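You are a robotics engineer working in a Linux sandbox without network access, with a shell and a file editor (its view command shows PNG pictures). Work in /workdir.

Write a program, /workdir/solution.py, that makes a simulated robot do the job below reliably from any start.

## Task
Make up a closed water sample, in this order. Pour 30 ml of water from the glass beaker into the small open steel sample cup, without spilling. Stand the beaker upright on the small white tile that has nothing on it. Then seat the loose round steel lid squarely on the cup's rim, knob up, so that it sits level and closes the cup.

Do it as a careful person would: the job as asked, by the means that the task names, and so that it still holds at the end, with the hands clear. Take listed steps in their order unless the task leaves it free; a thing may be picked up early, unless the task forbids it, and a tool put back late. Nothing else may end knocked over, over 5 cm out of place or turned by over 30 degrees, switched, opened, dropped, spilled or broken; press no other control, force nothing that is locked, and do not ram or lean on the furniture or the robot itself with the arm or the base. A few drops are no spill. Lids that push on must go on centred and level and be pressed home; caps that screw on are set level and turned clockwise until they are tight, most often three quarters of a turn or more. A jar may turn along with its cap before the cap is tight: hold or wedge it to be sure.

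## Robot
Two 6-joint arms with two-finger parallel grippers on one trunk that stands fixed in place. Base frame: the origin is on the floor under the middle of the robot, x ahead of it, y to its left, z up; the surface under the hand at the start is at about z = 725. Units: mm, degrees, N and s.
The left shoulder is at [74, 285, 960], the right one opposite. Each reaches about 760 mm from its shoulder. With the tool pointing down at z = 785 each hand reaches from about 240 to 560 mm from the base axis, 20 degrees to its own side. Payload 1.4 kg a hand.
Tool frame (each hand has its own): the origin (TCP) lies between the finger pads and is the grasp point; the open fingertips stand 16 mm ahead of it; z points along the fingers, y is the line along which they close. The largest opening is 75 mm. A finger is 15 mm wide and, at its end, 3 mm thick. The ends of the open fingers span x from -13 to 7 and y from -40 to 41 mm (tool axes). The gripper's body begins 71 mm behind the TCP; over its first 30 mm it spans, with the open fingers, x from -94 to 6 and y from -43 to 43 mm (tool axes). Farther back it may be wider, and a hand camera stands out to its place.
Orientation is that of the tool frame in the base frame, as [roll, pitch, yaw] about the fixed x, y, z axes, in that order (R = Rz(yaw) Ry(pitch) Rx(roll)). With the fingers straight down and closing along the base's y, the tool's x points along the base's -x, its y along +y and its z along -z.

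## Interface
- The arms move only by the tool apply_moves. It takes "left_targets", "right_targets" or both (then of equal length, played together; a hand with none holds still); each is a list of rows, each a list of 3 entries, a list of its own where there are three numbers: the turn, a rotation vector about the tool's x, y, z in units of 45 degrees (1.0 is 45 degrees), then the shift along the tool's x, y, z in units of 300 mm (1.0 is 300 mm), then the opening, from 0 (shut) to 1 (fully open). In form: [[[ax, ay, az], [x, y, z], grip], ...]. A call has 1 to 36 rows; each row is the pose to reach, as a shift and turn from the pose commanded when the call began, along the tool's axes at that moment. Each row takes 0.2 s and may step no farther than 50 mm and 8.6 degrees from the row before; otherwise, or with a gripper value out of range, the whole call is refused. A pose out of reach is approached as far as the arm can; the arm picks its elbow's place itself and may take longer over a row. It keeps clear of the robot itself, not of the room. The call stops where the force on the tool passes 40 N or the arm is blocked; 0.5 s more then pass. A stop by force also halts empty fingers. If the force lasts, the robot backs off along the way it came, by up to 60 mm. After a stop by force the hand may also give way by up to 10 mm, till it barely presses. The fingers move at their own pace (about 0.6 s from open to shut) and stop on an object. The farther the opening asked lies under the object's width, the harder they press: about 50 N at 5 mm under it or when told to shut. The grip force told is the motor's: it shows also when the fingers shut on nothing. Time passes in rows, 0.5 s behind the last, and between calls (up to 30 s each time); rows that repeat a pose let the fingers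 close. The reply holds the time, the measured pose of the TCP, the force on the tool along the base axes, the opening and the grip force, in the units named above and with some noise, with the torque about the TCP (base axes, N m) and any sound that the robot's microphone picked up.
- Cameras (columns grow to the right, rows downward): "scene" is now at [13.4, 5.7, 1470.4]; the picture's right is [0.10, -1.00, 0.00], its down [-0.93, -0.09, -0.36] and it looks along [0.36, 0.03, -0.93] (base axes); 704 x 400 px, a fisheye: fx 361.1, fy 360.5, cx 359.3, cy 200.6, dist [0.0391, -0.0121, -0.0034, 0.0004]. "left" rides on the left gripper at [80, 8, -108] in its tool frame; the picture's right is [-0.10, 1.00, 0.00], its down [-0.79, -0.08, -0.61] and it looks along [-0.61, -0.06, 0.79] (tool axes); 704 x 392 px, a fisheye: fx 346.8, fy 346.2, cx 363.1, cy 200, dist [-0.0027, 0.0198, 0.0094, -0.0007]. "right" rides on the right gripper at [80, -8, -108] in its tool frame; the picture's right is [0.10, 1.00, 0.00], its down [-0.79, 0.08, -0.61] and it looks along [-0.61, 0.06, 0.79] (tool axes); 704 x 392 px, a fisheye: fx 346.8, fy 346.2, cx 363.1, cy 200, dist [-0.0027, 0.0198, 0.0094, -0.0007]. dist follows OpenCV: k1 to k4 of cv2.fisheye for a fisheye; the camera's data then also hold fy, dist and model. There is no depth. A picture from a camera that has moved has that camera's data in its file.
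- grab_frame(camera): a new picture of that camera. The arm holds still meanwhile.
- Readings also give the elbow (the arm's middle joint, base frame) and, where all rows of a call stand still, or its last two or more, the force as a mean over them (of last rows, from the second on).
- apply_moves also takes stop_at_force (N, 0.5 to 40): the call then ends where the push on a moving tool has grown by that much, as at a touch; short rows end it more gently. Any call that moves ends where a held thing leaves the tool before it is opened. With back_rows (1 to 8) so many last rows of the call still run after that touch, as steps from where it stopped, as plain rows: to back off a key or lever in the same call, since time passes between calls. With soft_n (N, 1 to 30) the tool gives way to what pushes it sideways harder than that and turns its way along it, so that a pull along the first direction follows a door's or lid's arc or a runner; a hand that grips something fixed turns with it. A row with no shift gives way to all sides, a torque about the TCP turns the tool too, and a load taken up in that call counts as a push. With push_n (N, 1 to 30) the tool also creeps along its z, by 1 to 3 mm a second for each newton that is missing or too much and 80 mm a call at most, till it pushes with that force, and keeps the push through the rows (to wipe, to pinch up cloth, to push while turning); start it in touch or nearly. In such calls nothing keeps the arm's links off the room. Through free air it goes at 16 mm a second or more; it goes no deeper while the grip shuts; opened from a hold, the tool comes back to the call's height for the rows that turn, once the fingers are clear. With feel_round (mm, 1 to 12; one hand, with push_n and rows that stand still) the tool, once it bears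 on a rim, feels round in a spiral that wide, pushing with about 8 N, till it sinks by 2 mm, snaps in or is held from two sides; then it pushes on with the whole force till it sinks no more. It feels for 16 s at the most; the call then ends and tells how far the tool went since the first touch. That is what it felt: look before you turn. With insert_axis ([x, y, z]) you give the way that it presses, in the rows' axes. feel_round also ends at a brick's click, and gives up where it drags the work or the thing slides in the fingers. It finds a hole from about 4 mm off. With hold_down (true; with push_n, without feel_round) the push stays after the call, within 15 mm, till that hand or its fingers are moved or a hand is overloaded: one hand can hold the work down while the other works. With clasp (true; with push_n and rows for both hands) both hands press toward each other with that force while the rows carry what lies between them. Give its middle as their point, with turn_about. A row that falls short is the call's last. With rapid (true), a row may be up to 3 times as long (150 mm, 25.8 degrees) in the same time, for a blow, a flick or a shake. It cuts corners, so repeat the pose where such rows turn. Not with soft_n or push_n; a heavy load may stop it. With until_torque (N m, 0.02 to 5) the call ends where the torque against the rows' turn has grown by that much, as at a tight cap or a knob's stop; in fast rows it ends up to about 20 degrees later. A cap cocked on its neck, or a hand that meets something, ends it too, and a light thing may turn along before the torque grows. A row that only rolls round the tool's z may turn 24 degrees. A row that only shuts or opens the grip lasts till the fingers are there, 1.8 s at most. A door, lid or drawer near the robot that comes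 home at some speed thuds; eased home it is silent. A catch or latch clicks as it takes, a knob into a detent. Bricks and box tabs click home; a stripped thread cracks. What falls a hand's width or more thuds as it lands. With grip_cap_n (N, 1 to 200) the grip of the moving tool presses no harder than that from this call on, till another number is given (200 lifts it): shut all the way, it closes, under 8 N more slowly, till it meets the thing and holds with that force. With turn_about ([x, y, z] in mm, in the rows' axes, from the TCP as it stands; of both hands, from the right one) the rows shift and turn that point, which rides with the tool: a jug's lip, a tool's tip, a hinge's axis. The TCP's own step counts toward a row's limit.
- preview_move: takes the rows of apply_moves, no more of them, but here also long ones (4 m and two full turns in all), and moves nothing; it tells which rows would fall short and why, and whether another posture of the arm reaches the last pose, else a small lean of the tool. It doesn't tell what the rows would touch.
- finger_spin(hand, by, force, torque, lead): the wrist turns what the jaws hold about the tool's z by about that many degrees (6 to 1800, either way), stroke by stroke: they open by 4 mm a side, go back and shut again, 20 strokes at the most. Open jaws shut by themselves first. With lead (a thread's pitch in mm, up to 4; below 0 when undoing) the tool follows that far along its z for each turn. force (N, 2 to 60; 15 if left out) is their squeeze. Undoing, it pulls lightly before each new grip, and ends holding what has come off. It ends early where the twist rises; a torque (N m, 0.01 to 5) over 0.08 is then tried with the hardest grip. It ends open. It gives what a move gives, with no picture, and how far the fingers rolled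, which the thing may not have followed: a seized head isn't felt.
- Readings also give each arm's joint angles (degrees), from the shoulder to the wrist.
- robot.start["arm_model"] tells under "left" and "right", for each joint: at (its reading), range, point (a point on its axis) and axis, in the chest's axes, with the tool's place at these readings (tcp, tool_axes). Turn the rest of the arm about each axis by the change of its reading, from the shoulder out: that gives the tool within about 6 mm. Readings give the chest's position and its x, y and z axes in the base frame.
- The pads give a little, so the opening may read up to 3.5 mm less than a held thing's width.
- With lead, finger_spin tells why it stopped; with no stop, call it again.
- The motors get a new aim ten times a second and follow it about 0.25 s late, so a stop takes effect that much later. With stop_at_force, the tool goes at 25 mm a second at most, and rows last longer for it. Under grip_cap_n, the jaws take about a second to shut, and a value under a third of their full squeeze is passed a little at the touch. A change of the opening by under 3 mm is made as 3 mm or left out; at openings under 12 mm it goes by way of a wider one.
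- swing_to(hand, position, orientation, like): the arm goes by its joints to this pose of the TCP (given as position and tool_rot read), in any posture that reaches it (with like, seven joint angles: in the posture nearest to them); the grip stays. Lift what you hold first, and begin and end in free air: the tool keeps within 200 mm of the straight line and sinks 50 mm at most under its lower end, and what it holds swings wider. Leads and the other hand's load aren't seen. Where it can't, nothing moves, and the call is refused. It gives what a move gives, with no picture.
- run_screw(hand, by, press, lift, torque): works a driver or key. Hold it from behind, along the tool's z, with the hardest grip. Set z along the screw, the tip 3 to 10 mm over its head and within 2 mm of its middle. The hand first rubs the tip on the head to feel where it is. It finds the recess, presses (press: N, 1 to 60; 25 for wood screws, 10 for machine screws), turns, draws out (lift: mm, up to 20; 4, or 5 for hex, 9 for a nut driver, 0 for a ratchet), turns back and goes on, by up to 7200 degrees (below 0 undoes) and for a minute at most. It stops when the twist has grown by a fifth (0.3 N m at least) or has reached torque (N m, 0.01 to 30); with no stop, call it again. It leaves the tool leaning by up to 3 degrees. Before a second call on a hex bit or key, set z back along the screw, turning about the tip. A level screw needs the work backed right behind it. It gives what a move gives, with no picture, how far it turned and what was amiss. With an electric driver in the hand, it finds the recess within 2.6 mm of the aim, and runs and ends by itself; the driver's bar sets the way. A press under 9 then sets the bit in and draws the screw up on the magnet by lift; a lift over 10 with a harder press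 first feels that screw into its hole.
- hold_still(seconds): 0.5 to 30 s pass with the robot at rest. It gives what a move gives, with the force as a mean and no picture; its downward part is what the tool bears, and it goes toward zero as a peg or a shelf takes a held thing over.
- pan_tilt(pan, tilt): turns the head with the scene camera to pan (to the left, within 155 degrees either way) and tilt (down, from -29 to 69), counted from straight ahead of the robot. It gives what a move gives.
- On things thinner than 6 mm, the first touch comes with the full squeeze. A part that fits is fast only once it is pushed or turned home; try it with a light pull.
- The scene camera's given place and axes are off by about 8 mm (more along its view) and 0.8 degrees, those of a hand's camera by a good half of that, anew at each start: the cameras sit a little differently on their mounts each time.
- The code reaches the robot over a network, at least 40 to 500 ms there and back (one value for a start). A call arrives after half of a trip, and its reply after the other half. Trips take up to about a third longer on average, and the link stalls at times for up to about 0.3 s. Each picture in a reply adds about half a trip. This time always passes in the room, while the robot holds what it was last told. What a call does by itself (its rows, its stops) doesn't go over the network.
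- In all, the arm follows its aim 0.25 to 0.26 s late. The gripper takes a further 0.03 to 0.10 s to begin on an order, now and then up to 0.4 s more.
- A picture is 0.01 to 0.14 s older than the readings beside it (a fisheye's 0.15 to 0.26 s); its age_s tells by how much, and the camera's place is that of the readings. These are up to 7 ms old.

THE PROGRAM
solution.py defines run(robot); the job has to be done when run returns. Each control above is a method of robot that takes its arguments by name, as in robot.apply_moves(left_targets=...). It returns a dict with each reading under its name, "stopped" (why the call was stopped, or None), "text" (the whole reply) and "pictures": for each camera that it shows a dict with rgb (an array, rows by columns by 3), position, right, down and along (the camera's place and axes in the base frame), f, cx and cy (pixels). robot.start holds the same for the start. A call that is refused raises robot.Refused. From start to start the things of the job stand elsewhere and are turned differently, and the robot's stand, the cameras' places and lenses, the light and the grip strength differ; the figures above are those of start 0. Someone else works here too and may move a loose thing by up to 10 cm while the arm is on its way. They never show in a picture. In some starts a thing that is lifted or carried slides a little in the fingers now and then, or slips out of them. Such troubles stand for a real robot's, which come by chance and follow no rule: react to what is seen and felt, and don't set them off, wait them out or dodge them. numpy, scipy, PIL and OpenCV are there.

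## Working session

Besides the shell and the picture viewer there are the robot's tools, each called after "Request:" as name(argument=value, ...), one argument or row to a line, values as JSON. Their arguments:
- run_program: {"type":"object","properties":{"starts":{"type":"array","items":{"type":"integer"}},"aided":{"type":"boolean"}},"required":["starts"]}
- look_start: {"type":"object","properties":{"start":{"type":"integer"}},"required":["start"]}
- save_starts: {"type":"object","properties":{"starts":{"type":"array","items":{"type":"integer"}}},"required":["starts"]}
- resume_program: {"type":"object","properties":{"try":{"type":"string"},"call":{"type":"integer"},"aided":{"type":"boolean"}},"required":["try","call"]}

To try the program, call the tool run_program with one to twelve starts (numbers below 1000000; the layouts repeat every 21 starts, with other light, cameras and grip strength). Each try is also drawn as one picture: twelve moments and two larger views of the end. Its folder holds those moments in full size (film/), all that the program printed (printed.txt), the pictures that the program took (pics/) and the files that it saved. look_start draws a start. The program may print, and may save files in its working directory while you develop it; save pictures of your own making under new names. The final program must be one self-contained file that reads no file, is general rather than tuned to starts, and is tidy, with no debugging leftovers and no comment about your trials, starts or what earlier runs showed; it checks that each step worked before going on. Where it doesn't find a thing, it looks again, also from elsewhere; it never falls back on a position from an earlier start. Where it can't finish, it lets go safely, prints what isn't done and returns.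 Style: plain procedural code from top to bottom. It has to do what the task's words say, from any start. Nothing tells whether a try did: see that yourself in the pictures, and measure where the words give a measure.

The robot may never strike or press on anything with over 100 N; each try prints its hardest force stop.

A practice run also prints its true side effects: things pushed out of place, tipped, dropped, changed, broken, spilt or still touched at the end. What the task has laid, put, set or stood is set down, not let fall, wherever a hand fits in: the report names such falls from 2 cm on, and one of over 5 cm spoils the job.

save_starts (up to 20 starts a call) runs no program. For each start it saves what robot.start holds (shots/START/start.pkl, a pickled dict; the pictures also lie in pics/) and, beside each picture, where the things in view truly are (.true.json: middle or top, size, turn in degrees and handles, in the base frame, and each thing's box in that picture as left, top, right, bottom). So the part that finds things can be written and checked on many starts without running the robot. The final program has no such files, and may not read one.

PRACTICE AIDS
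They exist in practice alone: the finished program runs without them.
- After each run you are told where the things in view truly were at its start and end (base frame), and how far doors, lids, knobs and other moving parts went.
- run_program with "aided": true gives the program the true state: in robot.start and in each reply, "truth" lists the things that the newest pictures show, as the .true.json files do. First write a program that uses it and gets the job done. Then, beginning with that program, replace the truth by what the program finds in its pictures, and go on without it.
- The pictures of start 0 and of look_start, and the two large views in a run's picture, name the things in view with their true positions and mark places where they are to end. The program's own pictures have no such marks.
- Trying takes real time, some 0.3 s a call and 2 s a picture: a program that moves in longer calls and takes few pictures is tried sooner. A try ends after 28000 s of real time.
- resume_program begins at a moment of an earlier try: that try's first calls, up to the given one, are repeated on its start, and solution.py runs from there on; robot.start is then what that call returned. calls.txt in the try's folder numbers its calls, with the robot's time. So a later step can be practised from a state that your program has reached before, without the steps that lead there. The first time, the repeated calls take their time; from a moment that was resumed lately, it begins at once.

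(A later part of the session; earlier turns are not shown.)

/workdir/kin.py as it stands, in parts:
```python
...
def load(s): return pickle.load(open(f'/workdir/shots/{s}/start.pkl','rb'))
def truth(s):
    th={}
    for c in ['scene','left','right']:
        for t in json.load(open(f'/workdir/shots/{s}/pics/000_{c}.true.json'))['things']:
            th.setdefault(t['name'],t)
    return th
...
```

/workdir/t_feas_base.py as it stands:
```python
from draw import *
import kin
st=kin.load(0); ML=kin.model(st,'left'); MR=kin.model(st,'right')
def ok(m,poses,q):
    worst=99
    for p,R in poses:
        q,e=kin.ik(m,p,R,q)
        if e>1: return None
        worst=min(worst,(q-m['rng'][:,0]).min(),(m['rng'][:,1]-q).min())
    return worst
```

View /workdir/view/s.png

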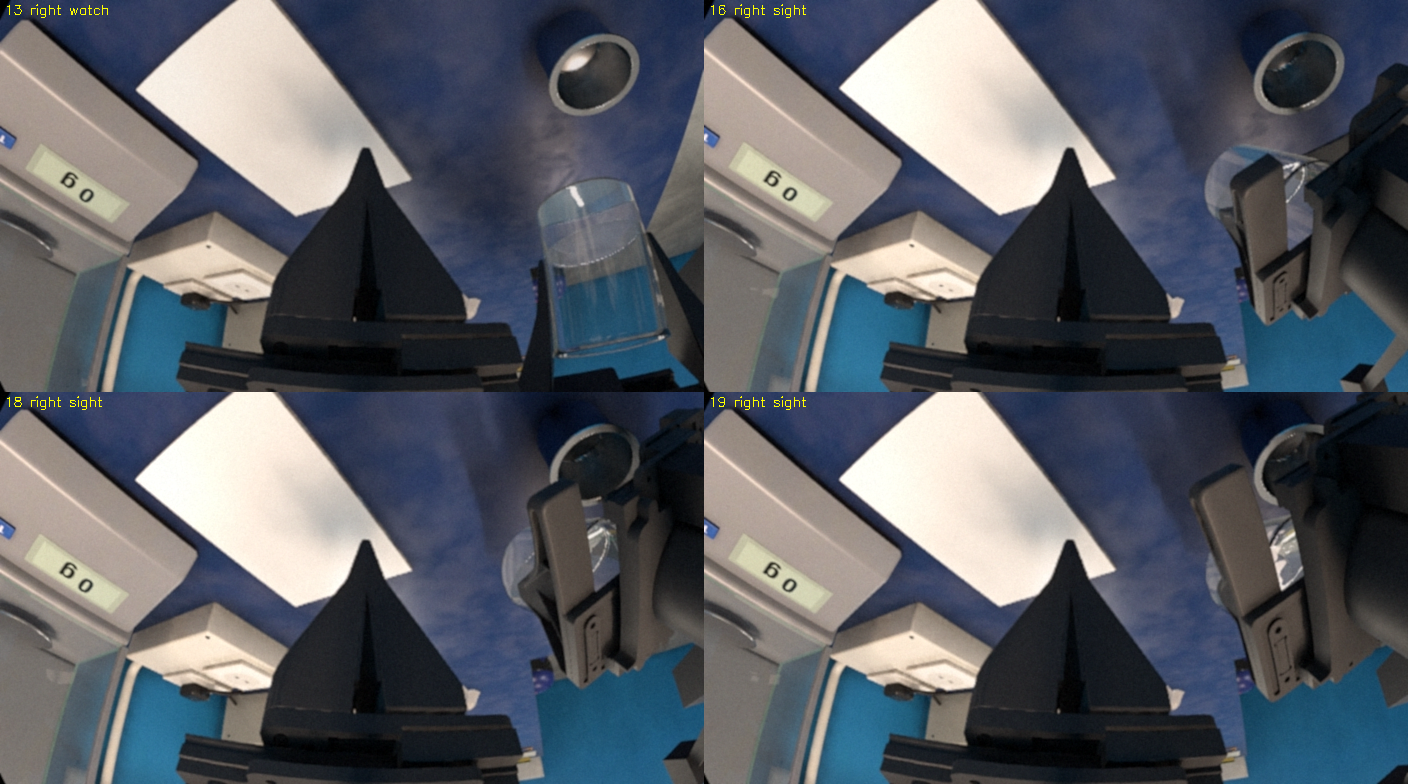

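```bash
cd /workdir; awk '/RESULT/{f=1} f' runs/019_start15/notes.txt | cut -c1-190 | sed 's/call [0-9]* //' | grep -vE "water|follow tile" | head -120
```

```text
RESULT 26.6
   move left [267.4 -27.8 800.3] err [-0.1 -0.5 -0.1] [ 0.1 -0.  -0. ] F [-0.3, 5.8, 0.0] w 68.0
#37 t=110.9 right sight | beaker=[266,-33,800]/65/141
  follow cup [238.4 -66.5 777.4] [5.2 2.3 0. ] 0.62
  sight [247.9 -52.5 823. ] tilt 64.3 error [  4.7 -11.1  -3.6] [1.1 2.  4.7] 0.39
   move left [265.7 -28.5 801. ] err [-0.1  1.2  0.3] [0.3 0.2 0.2] F [-0.4, 4.0, -0.9] w 68.0
#38 t=112.8 right sight | beaker=[264,-36,800]/68/143
  follow cup [238.3 -66.5 777.4] [5.2 2.3 0. ] 0.61
  sight [244.6 -53.2 819.4] tilt 67.9 error [  5.3 -13.7  -2.3] [1.3 1.7 5.4] 0.34
TILT 68.4 poured 27.4 lip off [-0.6  1.4 -1.4]
   move left [265.9 -30.8 802.5] err [0.2 0.6 0.4] [ 0.  -0.3 -0.2] F [-1.6, 5.0, -0.7] w 68.0
#39 t=114.1 right sight | beaker=[264,-38,802]/69/144
  follow cup [238.2 -66.3 777.2] [5.2 2.3 0. ] 0.62
  sight [244.4 -51.6 817.8] tilt 68.7 error [  6.1 -17.4   0.3] [1.2 2.  5.9] 0.34
TILT 68.5 poured 30.8 lip off [-0.8  3.  -2.9]
   move left [271.1 -25.5 810.1] err [ 0.9 -1.8  4.3] [-1.8  0.8 -0. ] F [0.7, -5.5, -3.2] w 68.0
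#40 t=119.0 right sight | beaker=[267,-30,806]/59/139
  follow cup [238.6 -67.9 778.3] [5.2 2.3 0. ] 0.70
  sight [250.1 -47.2 832.1] tilt 58.9 error [  6.8 -11.3  -3.3] [1.6 2.6 5. ] 0.41
RESULT 30.0
   move left [269.7 -28.4 854.1] err [ 0.7 -4.3  0.8] [-1.3 -0.4  0.2] F [-0.1, -0.3, -1.2] w 68.0
#41 t=125.1 right sight | beaker=[266,-31,855]/3/123
  follow cup [238.5 -67.5 778.1] [5.2 2.3 0. ] 0.81
  sight [264.6  -3.  898.8] tilt 1.4 error [  6.5 -22.9  -2. ] [2.  4.2 0.1] 0.43
#42 t=125.1 left check_hold | 
  follow beaker [271.5 -25.8 897.1] [3.4 3.2 0. ] 0.39
hold [-35.4  -0.1 -26. ] [-0.3  0.3 -0.2] [0.1 0.6 0. ] 68.0
   move right [ 347.7 -195.   903.9] err [-1.4 -3.1  2.2] [ 0.1  0.  -0.3] F [3.0, 2.3, -0.3] w 0.0
   move right [ 408.9 -242.1  913.9] err [ 2.9 -0.6 -1.9] [-0.6 -0.  -0.7] F [-3.7, -0.7, -0.3] w 0.0
#43 t=134.3 right watch | beaker=[266,-30,855]/3/123
find tile [488.5 -52.9 749.3] [ 5.  -1.6  0. ] 0.92
   move left [486.  -41.4 832.1] err [-0.   0.2  0.9] [ 0.1 -0.3 -0.3] F [-2.0, 1.7, 1.2] w 68.0
#44 t=139.3 right sight | beaker=[482,-47,837]/2/163
  sight [502.  -41.1 885.2] tilt 3.7 error [-16.4   0.1 -10. ] [ 0.1  4.  -0. ] 0.50
   spot off [16.6 -0.3  9.2]
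   move left [466.6 -41.2 794.1] err [ 0.3 -0.4  1.2] [ 0.2  0.  -0.1] F [1.3, -0.5, 0.7] w 68.0
#45 t=143.1 right sight | beaker=[465,-44,798]/2/163
  sight [489.3 -37.2 846.9] tilt 1.1 error [-20.5  -2.9 -10.1] [-0.   2.8 -0. ] 0.45
   spot off [ 3.9  3.6 -1.1]
   move left [463.3 -44.3 781. ] err [ 0.3  0.7 -0.2] [0.2 0.3 0.1] F [0.5, 0.1, -0.2] w 68.0
#46 t=145.1 right sight | beaker=[461,-49,787]/1/163
  sight [490.1 -37.  830.7] tilt 2.6 error [-25.7  -7.2  -5.6] [ 1.2  0.4 -0.1] 0.46
   spot off [ 4.7  3.8 -4.3]
press [ 5.2 -4.1 -7.7] [-3.0, 3.4, 4.5] None ["left joints allow a turn about the tool's z of: [120.0, -110.0]"]
#47 t=148.5 right sight | beaker=[466,-53,780]/3/163
  sight [493.3 -41.  824.2] tilt 2.9 error [-25.1  -6.2  -6.8] [ 1.2  0.4 -0. ] 0.44
   move left [425.6 -15.6 787.8] err [ 1.2 -1.5 12.3] [-1.  -0.9  0.1] F [5.7, -2.2, -4.3] w 75.0
   move left [ 250.  430. 1000.] err [-0.3  4.1 -4.8] [ 0.9  0.9 -0.4] F [-1.9, -3.2, -3.3] w 75.0
#48 t=158.6 right stand_beaker | beaker=[467,-54,778]/0/163
  follow beaker [498.1 -37.  816.9] [-1.7  0.9  0. ] 0.57
   move right [ 199.3 -227.6  814.9] err [-0.5  2.1  2. ] [ 0.6 -0.5  0.6] F [5.3, -0.3, -1.0] w 75.0
#49 t=164.0 right look_down | 
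find lid [ 332.7 -367.5  719.8] [-1.  -0.1  0. ] 0.23
   move right [ 199.3 -227.6  814.9] err [ 0.9 -0.1  0.4] [-0.2  0.2 -0.2] F [4.5, 1.5, 0.4] w 75.0
#50 t=166.5 right look_down | 
find lid [ 336.4 -364.4  718.9] [-2.7 -2.   0. ] 0.24
TROUBLE the right arm can't reach a place to look from
   move right [ 198.3 -227.4  844.5] err [1.9 1.1 2.4] [ 0.2 -0.2  0. ] F [-0.2, -1.7, -2.8] w 75.0
   move right [ 250. -430. 1000.] err [-1.5 -2.  -2.1] [0.  0.7 0.1] F [-2.8, 2.8, -2.0] w 75.0
#51 t=174.9 right calibrate | 
mount right [-0.1  0.2 -0. ] 0.72
   move left [ 250.8  426.4 1035.3] err [-0.8  0.   1.1] [ 0.  -0.1  0.1] F [-1.3, -0.5, -1.4] w 75.0
   move left [ 250.  430. 1000.] err [-0.9 -1.6 -2.4] [ 0.3 -0.1 -0. ] F [2.5, 1.1, 3.5] w 75.0
#52 t=179.6 left calibrate | 
mount left [ 0.1 -0.1  0. ] 0.74
#53 t=181.3 scene survey | 
survey cup [242.5 -90.  766. ] 1.04
survey lid [252.5 -95.  728.5] 0.82
#54 t=184.1 scene survey | 
survey lid [ 207.5 -240.   728.5] 0.83
#55 t=186.4 scene survey | 
survey lid [252.5 -92.5 728.5] 0.84
   move right [ 227.7 -107.5  810.9] err [ 1.   1.1 -0.8] [-0.2 -0.2 -0.3] F [-2.9, -4.9, 1.3] w 75.0
#56 t=192.3 right look_down | 
find lid [273.7  -8.2 710. ] [-0.6  5.5  0. ] 0.43
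   move right [250.8 -26.  810.9] err [-1.1 -1.4 -0.8] [-0.5  0.5  0.3] F [-2.4, -6.3, 0.9] w 75.0
#57 t=194.8 right look_down | 
find lid [422.5 -68.4 742. ] [ 6.3 -7.4  0. ] 0.46
   move right [402.6 -89.4 810.9] err [ 1.1 -0.4 -1.4] [ 0.2  0.2 -0.2] F [-5.4, -2.3, 0.4] w 75.0
#58 t=198.0 right look_down | beaker=[477,-55,778]/0/177
find lid [551.4  84.4 691.1] [-4.3 -1.1  0. ] 0.45
   move right [509.   86.5 804.8] err [-4.  -1.7 -7.2] [-0.8  0.4 -0.2] F [-9.5, -10.9, -0.2] w 75.0
#59 t=202.5 right look_down | beaker=[574,54,772]/0/160
find lid [565.3  73.6 752.8] [ 8.  -2.1  0. ] 0.36
   move right [558.1  61.9 807.9] err [ 0.1 -0.7 -1. ] [-0.2  0.1 -0.3] F [-4.4, -2.2, -2.3] w 75.0
#60 t=211.3 right take_lid | beaker=[620,70,772]/0/177
  follow lid [565.9  55.  764.7] [ 5.1 -4.3  0. ] 0.20
TROUBLE the lid isn't where it was
   move right [558.9  61.4 839.2] err [-3.1 -2.4 -1.3] [-0.5  0.8 -0. ] F [-0.8, 0.5, -1.9] w 75.0
   move right [ 250. -430. 1000.] err [ -2.7  -2.9 -11.7] [-0.9  1.3 -0.1] F [-3.4, 2.8, -3.0] w 75.0
#61 t=221.0 right calibrate | beaker=[620,72,772]/0/175
mount right [-0.2 -0.2  0.1] 0.71
   move left [ 250.3  430.9 1031.6] err [0.6 0.7 0.2] [-0.3  0.4  0. ] F [-2.6, -1.2, -2.5] w 75.0
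   move left [ 250.  430. 1000.] err [-0.7 -1.3 -0.5] [ 0.3 -0.3  0.1] F [2.4, 1.5, 1.6] w 75.0
#62 t=225.8 left calibrate | 
mount left [ 0.3  0.  -0.2] 0.73
#63 t=227.7 scene survey | 
survey cup [240. -90. 766.] 1.07
survey lid [252.5 -92.5 728.5] 0.80
#64 t=230.6 scene survey | 
survey lid [ 207.5 -240.   728.5] 0.84
#65 t=233.0 scene survey | 
survey lid [252.5 -92.5 728.5] 0.83
TROUBLE the right arm can't reach a place to look from
   move right [ 253.2 -427.8 1042.1] err [ 1.1 -0.5  6.6] [-0.1 -0.1 -0.1] F [-2.4, 1.7, -2.9] w 75.0
   move right [ 250. -430. 1000.] err [-1.7  0.7 -1.2] [-0.1  0.2 -0.3] F [-1.3, -0.8, 1.4] w 75.0
#66 t=240.2 right calibrate | 
mount right [ 0.2 -0.5 -0.2] 0.73
   move left [ 250.3  431.1 1030.3] err [0.5 0.9 0.5] [-0.3  0.5  0. ] F [-2.7, -0.9, -2.6] w 75.0
   move left [ 250.  430. 1000.] err [-1.1 -1.2 -2. ] [ 0.2 -0.2  0.2] F [1.5, 1.1, 2.6] w 75.0
#67 t=245.0 left calibrate | 
mount left [ 0.3 -0.2 -0.3] 0.71
#68 t=246.7 scene survey | 
survey cup [242.5 -90.  766. ] 1.06
survey lid [252.5 -92.5 728.5] 0.81
#69 t=249.3 scene survey | 
survey lid [252.5 -97.5 728.5] 0.80
#70 t=251.6 scene survey | 
survey lid [252.5 -92.5 728.5] 0.84
   move right [ 227.7 -107.5  810.9] err [1.4 4.1 1.6] [ 0.4 -0.5  0.2] F [-3.7, -5.5, 0.9] w 75.0
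```

View /workdir/runs/019_start15/film.png

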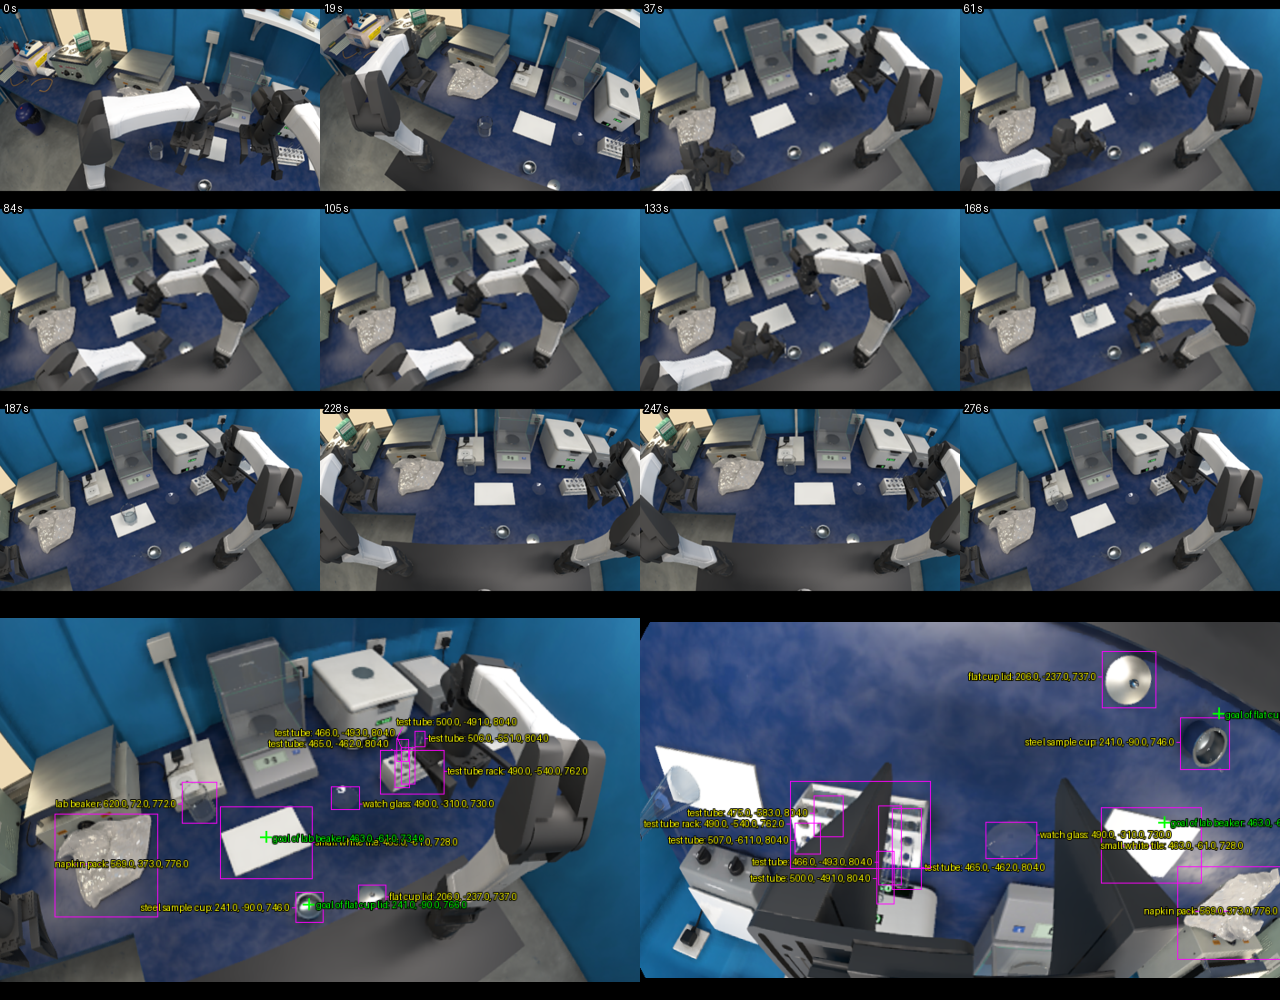

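```bash
cd /workdir; grep -E "survey" runs/019_start15/notes.txt | head -12; python3 sheet.py 019_start15 "i in (49,53,54,2)" 2 1; awk '/stand_beaker/{f=1} f' runs/019_start2/notes.txt | cut -c1-190 | sed 's/call [0-9]* //' | grep -vE "water|follow tile|mount|calibrate" | head -100
```

```text
#2 call 10 t=14.9 scene survey | 
survey beaker [337.5 175.  820. ] 0.78
survey cup [240. -90. 766.] 1.09
survey lid [ 207.5 -237.5  728.5] 0.82
survey tile [462. -56. 731.] 1.97
#3 call 12 t=18.9 scene survey | 
survey lid [252.5 -97.5 728.5] 0.82
#4 call 14 t=21.1 scene survey | 
survey lid [252.5 -92.5 728.5] 0.80
#53 call 180 t=181.3 scene survey | 
survey cup [242.5 -90.  766. ] 1.04
survey lid [252.5 -95.  728.5] 0.82
#50 t=158.5 right stand_beaker | beaker=[568,-115,778]/0/101
  follow beaker [ 592.5 -111.2  820.9] [-0.3  1.7  0. ] 0.43
   move right [ 302.7 -357.5  810.9] err [-2.4  1.8 -2.3] [0.4 0.2 0.5] F [3.6, 0.0, 0.6] w 74.6
#51 t=163.0 right look_down | 
find lid [ 321.5 -362.4  731.8] [ 1.4 -3.2  0. ] 0.81
   move right [ 313.3 -362.6  788.7] err [ 2.4 -1.4 -9.7] [-0.3 -2.4  0.5] F [0.9, 2.0, 0.9] w 74.6
#52 t=167.7 right take_lid | 
  follow lid [ 319.2 -362.5  732.9] [ 1.6 -2.7  0. ] 0.84
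   move right [ 312.4 -362.4  769.9] err [  1.7  -1.2 -28.4] [-0.1 -2.   0.5] F [0.8, 0.2, 0.7] w 74.6
#53 t=170.4 right take_lid | 
  follow lid [ 319.2 -362.5  732.9] [ 1.5 -2.8  0. ] 0.82
   move right [ 312.8 -362.   759.8] err [  2.2  -0.9 -38.5] [-0.3 -2.   0.5] F [0.9, 0.9, 1.2] w 74.6
#54 t=173.1 right take_lid | 
  follow lid [ 319.3 -362.5  732.8] [ 1.7 -2.7  0. ] 0.81
   move right [ 313.  -362.   757.8] err [  2.5  -0.9 -40.4] [-0.  -2.   0.5] F [1.5, -0.1, 1.3] w 74.6
TROUBLE the fingers didn't close on the lid
   move right [ 310.4 -361.5  828.2] err [-9.7  1.9  8.8] [-0.1 -0.5 -0.1] F [-0.6, 1.5, -3.5] w 74.9
   move right [ 250. -430. 1000.] err [-80.3   0.9 -14.9] [0.1 0.7 0.1] F [-5.7, 3.4, -4.1] w 74.9
   move left [ 254.3  429.2 1038.3] err [0.5 0.  2.8] [-0.1 -0.1 -0. ] F [-4.4, -3.5, -4.3] w 74.9
   move left [ 250.  430. 1000.] err [-0.6 -0.9 -3.6] [ 0.4 -0.4 -0.3] F [4.2, 1.9, 1.9] w 74.9
#57 t=189.7 scene survey | 
survey cup [ 430. -175.  766.] 0.99
survey lid [ 325.  -372.5  728.5] 0.99
   move right [ 313.4 -346.   810.9] err [ 76.6 -11.2 -30.7] [-0.1 -0.6 -0.4] F [0.7, -2.1, 3.1] w 74.9
#58 t=195.0 right look_down | 
find lid [ 323.4 -362.9  735.1] [ 0.8 -3.9  0. ] 0.86
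TROUBLE the lid is out of reach
   move right [ 237.1 -334.6  871.6] err [-11.5   0.9   6.6] [0.1 0.1 0.2] F [-2.2, -1.1, -2.5] w 74.9
   move right [ 250. -430. 1000.] err [-49.2   6.   12.7] [0.5 0.5 0. ] F [-1.7, 1.3, -1.8] w 74.9
   move left [ 250.1  430.6 1033.4] err [0.7 1.4 1.4] [-0.2  0.4  0.1] F [-2.3, -1.8, -2.7] w 74.9
   move left [ 250.  430. 1000.] err [-1.  -1.  -1.6] [-0.  -0.5 -0. ] F [3.2, 2.5, 3.0] w 74.9
#61 t=210.1 scene survey | 
survey cup [ 430. -175.  766.] 0.98
survey lid [ 325.  -372.5  728.5] 1.01
   move right [ 313.4 -346.   810.9] err [ 67.3  -5.1 -13.9] [-0.8 -0.4 -0.4] F [1.0, -0.9, 2.3] w 74.9
#62 t=215.9 right look_down | 
find lid [ 321.5 -362.7  734.2] [ 1.1 -3.7  0. ] 0.86
   move right [ 316.  -362.3  792.2] err [-4.7 -0.9  1.6] [-0.3 -0.9 -0.3] F [0.7, -2.1, -3.6] w 74.9
#63 t=223.0 right take_lid | 
  follow lid [ 319.7 -360.9  731. ] [ 0.9 -3.1  0. ] 0.84
   move right [ 315.9 -360.1  769.1] err [4.4 0.2 3.2] [ 0.1 -0.4  0.2] F [-1.7, 0.0, -0.5] w 74.9
#64 t=226.4 right take_lid | 
  follow lid [ 318.1 -363.4  730.6] [ 0.7 -3.   0. ] 0.86
   move right [ 314.8 -362.3  758.8] err [-0.6  0.2  1.1] [ 0.1  0.2 -0. ] F [1.0, 0.6, 1.2] w 74.9
#65 t=229.2 right take_lid | 
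  follow lid [ 317.6 -364.6  730.5] [ 0.8 -3.2  0. ] 0.79
   move right [ 314.3 -363.6  756.6] err [ 0.1  0.3 -0.7] [ 0.3 -0.1  0.1] F [1.2, 0.7, 1.1] w 74.9
   move right [ 314.5 -364.5  867. ] err [ 10.1  -5.4 -10.4] [-0.  -0.4  0.1] F [3.1, 1.2, 2.5] w 10.2
#66 t=237.7 right check_hold | lid=[304,-356,857]/0/109
  follow lid [ 306.9 -359.3  850.8] [ 1.3 -3.   0. ] 0.68
hold [ 4.3  0.3 26.4] [ 0.2 -0.3 -0.5] [ 0.4 -0.1 -0. ] 10.2
   move right [ 428.8 -175.6  867.7] err [-22.3   1.5   4.3] [ 0.3 -0.1 -0.4] F [-6.6, -2.4, -0.4] w 10.2
#67 t=243.7 right check_hold | lid=[454,-181,845]/4/168
  follow lid [ 453.  -176.3  836.4] [-0.3  0.1  0. ] 0.74
hold [ 3.6  0.4 26.8] [-0.7  0.1  0.4] [-0. -0.  0.] 10.2
#68 t=243.7 right close_cup | 
find cup [ 417.7 -153.2  768.6] [ 2.6 -0.4  0. ] 0.74
   move right [ 415.2 -157.2  835.5] err [ 4.3 -0.3 -0.1] [-0.2  0.2 -0. ] F [-5.6, -0.9, -0.1] w 10.2
#69 t=249.1 right close_cup | lid=[414,-159,816]/1/168
  follow lid [ 412.9 -154.9  809.2] [ 3.  -0.1  0. ] 0.74
  follow cup [ 416.  -156.7  767. ] [ 2.6 -0.5  0. ] 0.30
   move right [ 413.6 -159.4  813.3] err [-3.   1.6  2.4] [-0.   0.1  0.1] F [-3.2, -0.3, -0.1] w 10.2
#70 t=252.2 right close_cup | lid=[419,-163,792]/1/169
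  follow lid [ 418.9 -159.4  784.7] [ 2.6 -0.8  0. ] 0.73
  follow cup [ 417.1 -157.1  763.8] [ 2.7 -0.5  0. ] 0.17
TROUBLE the cup isn't where it was
   move right [ 250. -430. 1000.] err [-88.9 -33.  -26.3] [-0.4  0.9 -2.2] F [2.2, 0.2, -0.9] w 10.2
   move left [ 250.   430.4 1031.2] err [-0.1  0.3  0.9] [-0.3  0.6 -0.1] F [-2.3, -1.2, -2.0] w 74.9
   move left [ 250.  430. 1000.] err [-0.8 -0.8 -0.6] [ 0.  -0.5 -0. ] F [2.9, 1.7, 2.6] w 74.9
#72 t=262.4 scene survey | 
survey cup [ 430. -175.  766.] 0.98
   move right [ 428.1 -175.4  867.3] err [ 3.5  3.2 26.7] [0.4 0.5 0.1] F [-5.9, -1.1, -0.9] w 10.2
#73 t=268.8 right check_hold | lid=[427,-181,822]/4/171
  follow lid [ 426.9 -178.1  813.8] [-0.1 -0.4  0. ] 0.73
hold [ 3.6  0.2 26.7] [-0.1  0.2  0.6] [ 0.2 -0.2  0. ] 10.2
#74 t=268.8 right close_cup | 
find cup [ 527.  -329.4  774.7] [ 3.  -1.6  0. ] 0.46
   move right [ 524.8 -329.1  867.8] err [-17.4   3.9   5.7] [-0.1  0.2 -0. ] F [-8.8, 0.5, -1.9] w 10.2
#75 t=275.3 right check_hold | lid=[542,-333,842]/3/150
  follow lid [ 544.7 -333.3  835. ] [-0.7 -0.7  0. ] 0.72
hold [ 3.4  0.1 27. ] [-0.2 -0.1  0.4] [-0.9  0.1 -0. ] 10.2
#76 t=275.3 right close_cup | lid=[542,-333,842]/3/151
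find cup [ 629.5 -466.2  800.5] [-4.1  0.3  0. ] 0.23
   move right [ 524.8 -329.3  868.2] err [-3.7 -0.1 -3. ] [0.  0.2 0. ] F [9.7, -0.7, 0.9] w 10.2
#77 t=278.6 right check_hold | lid=[528,-329,850]/3/147
  follow lid [ 530.4 -329.6  843.4] [ 0.1 -0.3  0. ] 0.70
hold [ 3.9 -0.3 27.6] [ 0.5 -0.4  0.5] [-0.  -0.2  0. ] 10.2
#78 t=278.6 right close_cup | lid=[527,-329,850]/3/147
find cup [ 642.7 -477.9  791.2] [-2.4 -2.3  0. ] 0.22
TROUBLE the right camera doesn't show the cup
   move right [ 250. -430. 1000.] err [-168.3  -46.7  -22.8] [0.4 6.  1.4] F [9.8, -2.0, 4.7] w 10.2
   move right [ 314.5 -364.5  772.5] err [13.5  0.2 16.4] [-1.1 -4.1 -0.4] F [-1.7, -1.0, 11.0] w 9.9
press [ 3.5 -0.6  0.7] [-5.1, 0.5, 6.1] None ["right joints allow a turn about the tool's z of: [100.0, -150.0]"]
   move right [ 325.4 -370.4  816.3] err [-19.8   3.8   8.4] [-0.1 -0.2 -0.1] F [-0.7, -0.9, -1.4] w 74.9
   move right [ 250. -430. 1000.] err [-64.    0.3 -23.6] [0.1 1.  0.1] F [-5.8, 3.6, -5.0] w 74.9
   move left [ 250.  430. 1000.] err [-0.3 -0.8  0. ] [ 0.1 -0.1 -0.1] F [4.1, 0.5, 2.4] w 74.9
```

View /workdir/view/s.png

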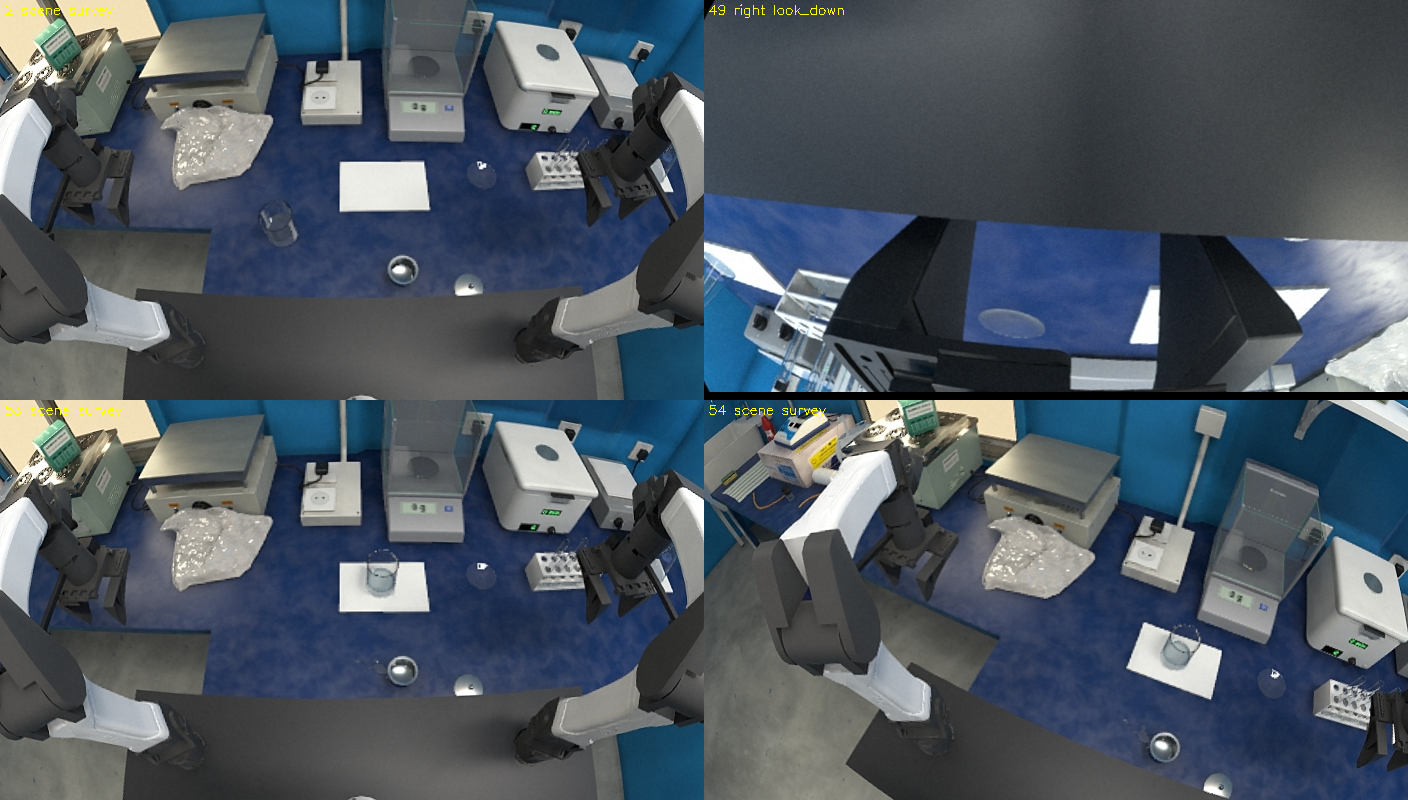

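```bash
cd /workdir; python3 - <<'EOF'
import pickle
L=pickle.load(open('runs/019_start2/log.pkl','rb'))
for i in (50,51,52,53,54,55,58,59,62,63,65,66):
    r=L[i]['r']; print(i,r['right_position'],r['right_tool_rot'],r['right_joint angles'],r['right_elbow'],[l for l in r['text'].split('\n') if not l.startswith(('left_','right_','chest','head','time','left joints'))])
L=pickle.load(open('runs/019_start5/log.pkl','rb'))
for i in (19,20,21,22,29):
    r=L[i]['r']; print(i,r['right_position'],r['right_joint angles'],r['left_position'],r['left_joint angles'],[l for l in r['text'].split('\n') if not l.startswith(('left_','right_','chest','head','time','left joints'))])
EOF
python3 sheet.py 019_start2 "i in (54,57,69,70)" 2 1; cat kin.py
```

```text
50 [487.9, -340.3, 915.2] [179.9, 23.1, 152.5] [-4.1, 25.0, 0.0, 89.0, 44.6, 98.9, 21.7] [191.2, -308.8, 1199.0] []
51 [305.1, -359.3, 813.2] [-179.7, 20.3, 164.4] [-13.2, 0.9, 0.0, 145.3, 13.5, 91.1, 2.2] [83.1, -305.0, 1224.0] ["right joints allow a turn about the tool's z of: [120.0, -130.0]"]
52 [310.9, -361.2, 798.4] [177.9, 28.3, 165.1] [-15.1, 0.2, 0.0, 153.6, -2.1, 87.8, -0.2] [80.0, -304.9, 1223.8] ["right hand out of reach, approached as far as the arm can: row 1 (row 1: the arm would meet the robot's body; short by 5.0 mm and 1.0 degrees)", "right joints allow a turn about the tool's z of: [120.0, 0.0]"]
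53 [310.7, -361.2, 798.3] [177.9, 28.3, 165.1] [-15.1, 0.2, 0.0, 153.6, -2.1, 87.8, -0.2] [80.0, -304.9, 1223.8] ["right hand out of reach, approached as far as the arm can: row 1 (row 1: the arm would meet the robot's body; short by 10.0 mm and 1.0 degrees)", "right joints allow a turn about the tool's z of: [120.0, 0.0]"]
54 [310.6, -361.1, 798.3] [177.9, 28.3, 165.1] [-15.1, 0.2, 0.0, 153.6, -2.1, 87.8, -0.2] [80.0, -304.9, 1223.8] ["right hand out of reach, approached as far as the arm can: row 1 (row 1: the arm would meet the robot's body; short by 10.0 mm and 1.0 degrees)", "right joints allow a turn about the tool's z of: [120.0, 0.0]"]
55 [330.3, -430.9, 1014.9] [-179.9, 0.7, 179.9] [-22.8, 15.1, 0.0, 79.4, 84.9, 89.8, -22.7] [141.9, -333.9, 1215.0] ["right joints allow a turn about the tool's z of: [150.0, -90.0]"]
58 [236.8, -334.8, 841.6] [-179.6, 19.5, 130.2] [-7.8, -19.4, 0.0, 152.7, 32.3, 103.2, 40.4] [-7.1, -290.9, 1209.0] ["right joints allow a turn about the tool's z of: [60.0, -20.0]"]
59 [299.2, -436.0, 987.3] [-179.5, 0.5, 180.0] [-25.5, 8.5, 0.0, 93.7, 77.1, 90.3, -25.5] [112.9, -325.0, 1221.0] ["right joints allow a turn about the tool's z of: [150.0, -90.0]"]
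62 [246.1, -340.9, 824.8] [179.8, 19.1, 130.0] [-10.0, -13.7, 0.0, 153.6, 25.2, 102.0, 38.5] [18.2, -292.9, 1216.0] ["right joints allow a turn about the tool's z of: [50.0, -140.0]"]
63 [320.7, -361.4, 790.6] [177.1, 13.3, 141.2] [-15.3, 12.7, 0.0, 137.7, 16.3, 92.6, 22.8] [135.0, -321.1, 1218.0] ["right joints allow a turn about the tool's z of: [100.0, -150.0]"]
65 [315.4, -362.5, 757.7] [177.5, 14.1, 141.0] [-15.4, 18.3, 0.0, 141.5, 6.2, 93.3, 22.9] [159.1, -326.9, 1211.0] ["right joints allow a turn about the tool's z of: [100.0, -150.0]"]
66 [304.4, -359.1, 877.4] [177.5, 13.7, 140.8] [-15.4, -3.6, 0.0, 131.2, 38.8, 93.2, 23.2] [63.0, -301.1, 1223.1] ["right joints allow a turn about the tool's z of: [100.0, -150.0]"]
19 [452.6, -54.0, 851.5] [30.8, 36.4, 0.0, 86.3, 36.6, 80.1, -24.7] [363.0, 22.4, 818.8] [59.3, 54.3, 0.0, 75.5, 59.1, 127.4, -30.5] []
20 [447.4, -68.5, 924.8] [29.6, 30.2, 0.0, 78.8, 50.4, 80.6, -23.5] [363.9, 36.3, 848.1] [52.3, 37.5, 0.0, 88.8, 50.1, 108.4, -40.0] ['right hand out of reach, approached as far as the arm can: row 4 (row 4: the arm would meet the other arm; short by 24.0 mm and 3.0 degrees)', "right joints allow a turn about the tool's z of: [40.0, 0.0]", 'the left forearm leant on something, up to 8 N']
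21 [444.5, -71.8, 924.5] [29.4, 30.2, 0.0, 78.9, 51.3, 80.6, -23.6] [361.3, 293.9, 996.8] [2.1, -2.0, 0.0, 102.6, 59.9, 91.0, -2.4] []
22 [467.0, -76.7, 845.6] [27.9, 36.1, 0.0, 88.3, 33.2, 83.5, -15.6] [349.7, 32.3, 794.8] [41.4, 31.2, 0.0, 108.5, 25.1, 76.3, -44.7] []
29 [581.0, -353.6, 931.4] [-5.8, 60.0, 0.0, 25.0, 76.8, 84.5, -21.8] [331.6, -5.3, 840.1] [52.7, 27.6, 0.0, 103.3, 31.8, 90.3, -42.6] ['right hand out of reach, approached as far as the arm can: row 15 (row 15: joint 4 at its end (1 is at the shoulder); short by 25.0 mm and 3.0 degrees)', "right joints allow a turn about the tool's z of: [10.0, -90.0]"]
import numpy as np, pickle, json
from scipy.spatial.transform import Rotation as Rot
def load(s): return pickle.load(open(f'/workdir/shots/{s}/start.pkl','rb'))
def truth(s):
    th={}
    for c in ['scene','left','right']:
        for t in json.load(open(f'/workdir/shots/{s}/pics/000_{c}.true.json'))['things']:
            th.setdefault(t['name'],t)
    return th
def rod(a,t):
    K=np.array([[0,-a[2],a[1]],[a[2],0,-a[0]],[-a[1],a[0],0]])
    return np.eye(3)+np.sin(t)*K+(1-np.cos(t))*K@K
def model(st,hand):
    m=st['arm_model'][hand]; J=[0,1,3,4,5,6]
    ax=np.array(m['axis'])[J]; ax/=np.linalg.norm(ax,axis=1)[:,None]
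    c=np.array(st['chest position'])
    return dict(at=np.array(m['at'])[J],rng=np.array(m['range'])[J],pt=np.array(m['point'])[J]+c,ax=ax,tcp=np.array(m['tcp'])+c,R=Rot.from_matrix(np.array(m['tool_axes']).T).as_matrix())
def fk(m,q):
    R=np.eye(3);t=np.zeros(3);P=[];A=[]
    for i in range(6):
        P.append(R@m['pt'][i]+t);A.append(R@m['ax'][i])
        r=rod(m['ax'][i],np.radians(q[i]-m['at'][i]))
        t=R@(m['pt'][i]-r@m['pt'][i])+t;R=R@r
    return R@m['tcp']+t,R@m['R'],np.array(P),np.array(A)
def ik(m,p,R,q):
    q=np.array(q,float)
    for it in range(60):
        p0,R0,P,A=fk(m,q)
        e=np.r_[p-p0,200*Rot.from_matrix(R@R0.T).as_rotvec()]
        if np.linalg.norm(e)<.3:break
        J=np.vstack([np.cross(A,p0-P).T,200*A.T])
        d=np.degrees(np.linalg.solve(J.T@J+30*np.eye(6),J.T@e))
        d*=min(1,20/np.abs(d).max())
        q=np.clip(q+d,m['rng'][:,0],m['rng'][:,1])
    return q,np.linalg.norm(e)
def toolR(az,pitch):
    return Rot.from_euler('xyz',[180,90-pitch,180+az],degrees=True).as_matrix()
if __name__=='__main__':
    np.set_printoptions(precision=1,suppress=True,linewidth=150)
    st=load(0);m=model(st,'left')
    print(fk(m,[19.8,0.3,105.3,74.2,90.4,19.7])[:2])
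    print(fk(m,[0,0,90,0,90,0]))
    print(toolR(0,30))
    for s in range(21):
        th=truth(s)
        out=f'{s:2d} '
        for pitch in (25,35,45,55):
            out+=f' | p{pitch}'
            for n in ('lab beaker','small white tile'):
                c=np.array(th[n]['centre']);c[2]=785
                rad=np.degrees(np.arctan2(c[1]-300,c[0]-60))
                q,e=ik(m,c,toolR(rad,pitch),[-rad,20,100,0,90,0])
                out+=f' {np.hypot(c[1]-300,c[0]-60):4.0f}:'+(f'{q[1]:4.0f}{q[2]:4.0f}{q[3]:4.0f}' if e<1 else f'  e={e:5.0f}   ')
        print(out)
```

View /workdir/view/s.png

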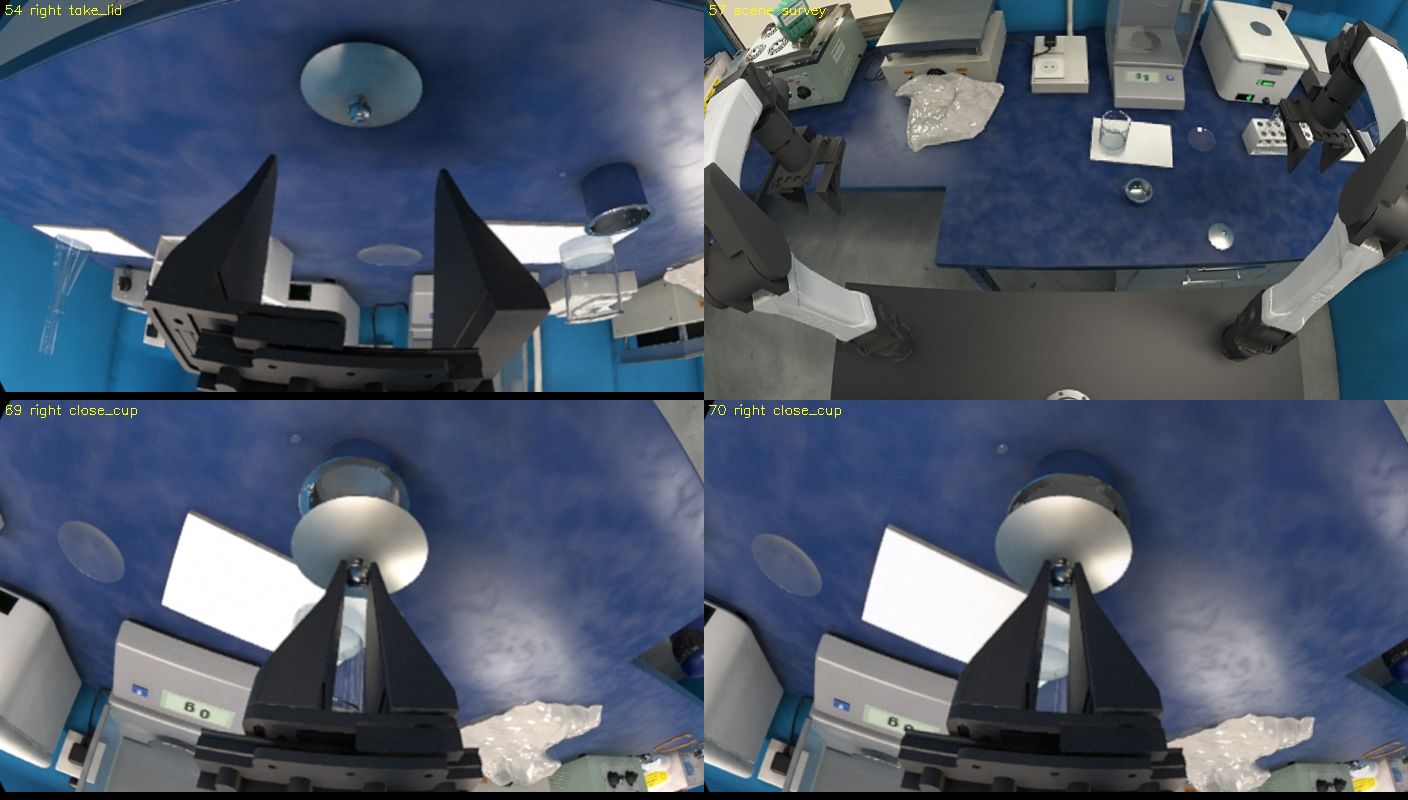

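```bash
cd /workdir; python3 - <<'EOF'
from kin import *
np.set_printoptions(precision=0,suppress=True,linewidth=200)
for s in range(21):
    th=truth(s); o=f'{s:2d}'
    for n,sh in (('lab beaker',(74,285)),('steel sample cup',(74,-285)),('flat cup lid',(74,-285)),('small white tile',(74,285))):
        if n in th:
            c=np.array(th[n]['centre'][:2]); o+=f" | {n.split()[-1]} {c[0]:4.0f},{c[1]:5.0f} r{np.hypot(*(c-sh)):4.0f}"
    print(o)
st=load(0); print({k:(np.round(v,1) if not isinstance(v,dict) else v) for k,v in st['arm_model']['left'].items()})
EOF
cat t_feas2.py; cat exp_head.py
```

```text
 0 | beaker  336,   38 r 360 | cup  375, -151 r 329 | lid  308, -347 r 242 | tile  549,  -67 r 591
 1 | beaker  494,  205 r 428 | cup  439,   44 r 491 | lid  431, -223 r 362 | tile  685,    3 r 673
 2 | beaker  364,   92 r 348 | cup  416, -163 r 363 | lid  315, -360 r 252 | tile  580, -168 r 679
 3 | beaker  397,   41 r 405 | cup  332,  -82 r 328 | lid  451, -265 r 378 | tile  530, -112 r 605
 4 | beaker  374,  124 r 340 | cup  327,  -49 r 346 | lid  283, -153 r 247 | tile  540,  -40 r 568
 5 | beaker  280,  260 r 208 | cup  330,   -5 r 379 | lid  447, -208 r 381 | tile  556,  -19 r 570
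 6 | beaker  427,  213 r 360 | cup  416,   17 r 456 | lid  338, -290 r 264 | tile  554, -133 r 636
 7 | beaker  395,  176 r 339 | cup  353,  -41 r 371 | lid  435, -291 r 361 | tile  673,   45 r 645
 8 | beaker  518,   42 r 506 | cup  398, -140 r 355 | lid  450, -380 r 388 | tile  592, -178 r 695
 9 | beaker  369,    9 r 404 | cup  484, -182 r 423 | lid  470, -282 r 396 | tile  613, -140 r 686
10 | beaker  504,   83 r 475 | cup  356,  -82 r 347 | lid  490, -288 r 416 | tile  522,  -88 r 583
11 | beaker  321,  247 r 250 | cup  370,   67 r 460 | lid  413, -234 r 343 | tile  548,   22 r 542
12 | beaker  650,  163 r 589 | cup  387,    9 r 429 | lid  420, -239 r 349 | tile  672,  -80 r 701
13 | beaker  424,  155 r 373 | cup  378,  -39 r 391 | lid  390, -255 r 317 | tile  522,  -60 r 565
14 | beaker  433,  158 r 381 | cup  298,  -60 r 317 | lid  421, -241 r 350 | tile  596,  -53 r 622
15 | beaker  343,  171 r 292 | cup  241,  -90 r 257 | lid  206, -237 r 140 | tile  463,  -61 r 521
16 | beaker  532,  177 r 471 | cup  292,  107 r 449 | lid  431, -153 r 381 | tile  563,   10 r 561
17 | beaker  438,  251 r 366 | cup  352,   78 r 457 | lid  528, -245 r 456 | tile  638,  -41 r 651
18 | beaker  407,  -16 r 449 | cup  412, -167 r 358 | lid  368, -296 r 294 | tile  570, -122 r 642
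19 | beaker  382,  118 r 350 | cup  330,  -94 r 319 | lid  487, -313 r 414 | tile  583, -133 r 659
20 | beaker  392,  169 r 338 | cup  351,   65 r 446 | lid  342, -251 r 270 | tile  573,  -59 r 606
from t_feas_base import *
for s in range(21):
    th=kin.truth(s); P={k:np.array(th[n]['centre']) for k,n in (('b','lab beaker'),('c','steel sample cup'),('l','flat cup lid'),('t','small white tile'))}
    d=lambda h,k:'%3.0f'%norm((P[k]-SHOULDER[h])[:2])
    print('%2d'%s,'b',P['b'][:2],d('left','b'),d('right','b'),'c',P['c'][:2],d('left','c'),d('right','c'),'t',P['t'][:2],d('left','t'),d('right','t'),'l',P['l'][:2],d('right','l'))
for pitch in (32,35,40,45,50,56,60,65,72):
    out=[]
    for z in (770,830):
        r=[r for r in range(150,760,10) if ok(ML,[(np.array([60+r*.8,300-r*.6,z]),pointing(-37,pitch))],[37,30,100,0,90,0]) is not None]; out.append((r[0],r[-1]))
    print(pitch,out)
import sys; sys.path.insert(0,'/workdir')
import wrap as W, prog
from prog import *
def note(*a): prog.note(*a)
def T(name):
    r=STATE['robot']; e=[e for e in r.log if e['truth']]
    for tr in [x['truth'] for x in e[::-1]]+[r.start['truth']]:
        for t in tr:
            if W.NAMES.get(t['name'])==name: return t
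def begin(robot):
    STATE.update(robot=robot, reply=robot.start)
    for hand in PARK: ARM[hand] = {"aim": pose(hand)[1], "grip": 1, "mount": np.zeros(3), "mount quality": 0}
    for hand in PARK: park(hand); calibrate(hand)
    for k in SHAPE: PLACE[k]=at_height(T(k)['centre'],HEIGHT[k])
    PLACE['tile']=at_height(T('tile')['centre'],TILE_H); YAW['tile']=T('tile')['yaw']
def run(robot):
    W.MAIN=main; W.run(robot)Traceback (most recent call last):
  File "<stdin>", line 9, in <module>
    return _wrapfunc(a, 'round', decimals=decimals, out=out)
    return _wrapit(obj, method, *args, **kwds)
    result = getattr(arr, method)(*args, **kwds)
numpy._core._exceptions._UFuncOutputCastingError: Cannot cast ufunc 'multiply' output from dtype('float64') to dtype('bool') with casting rule 'same_kind'
```

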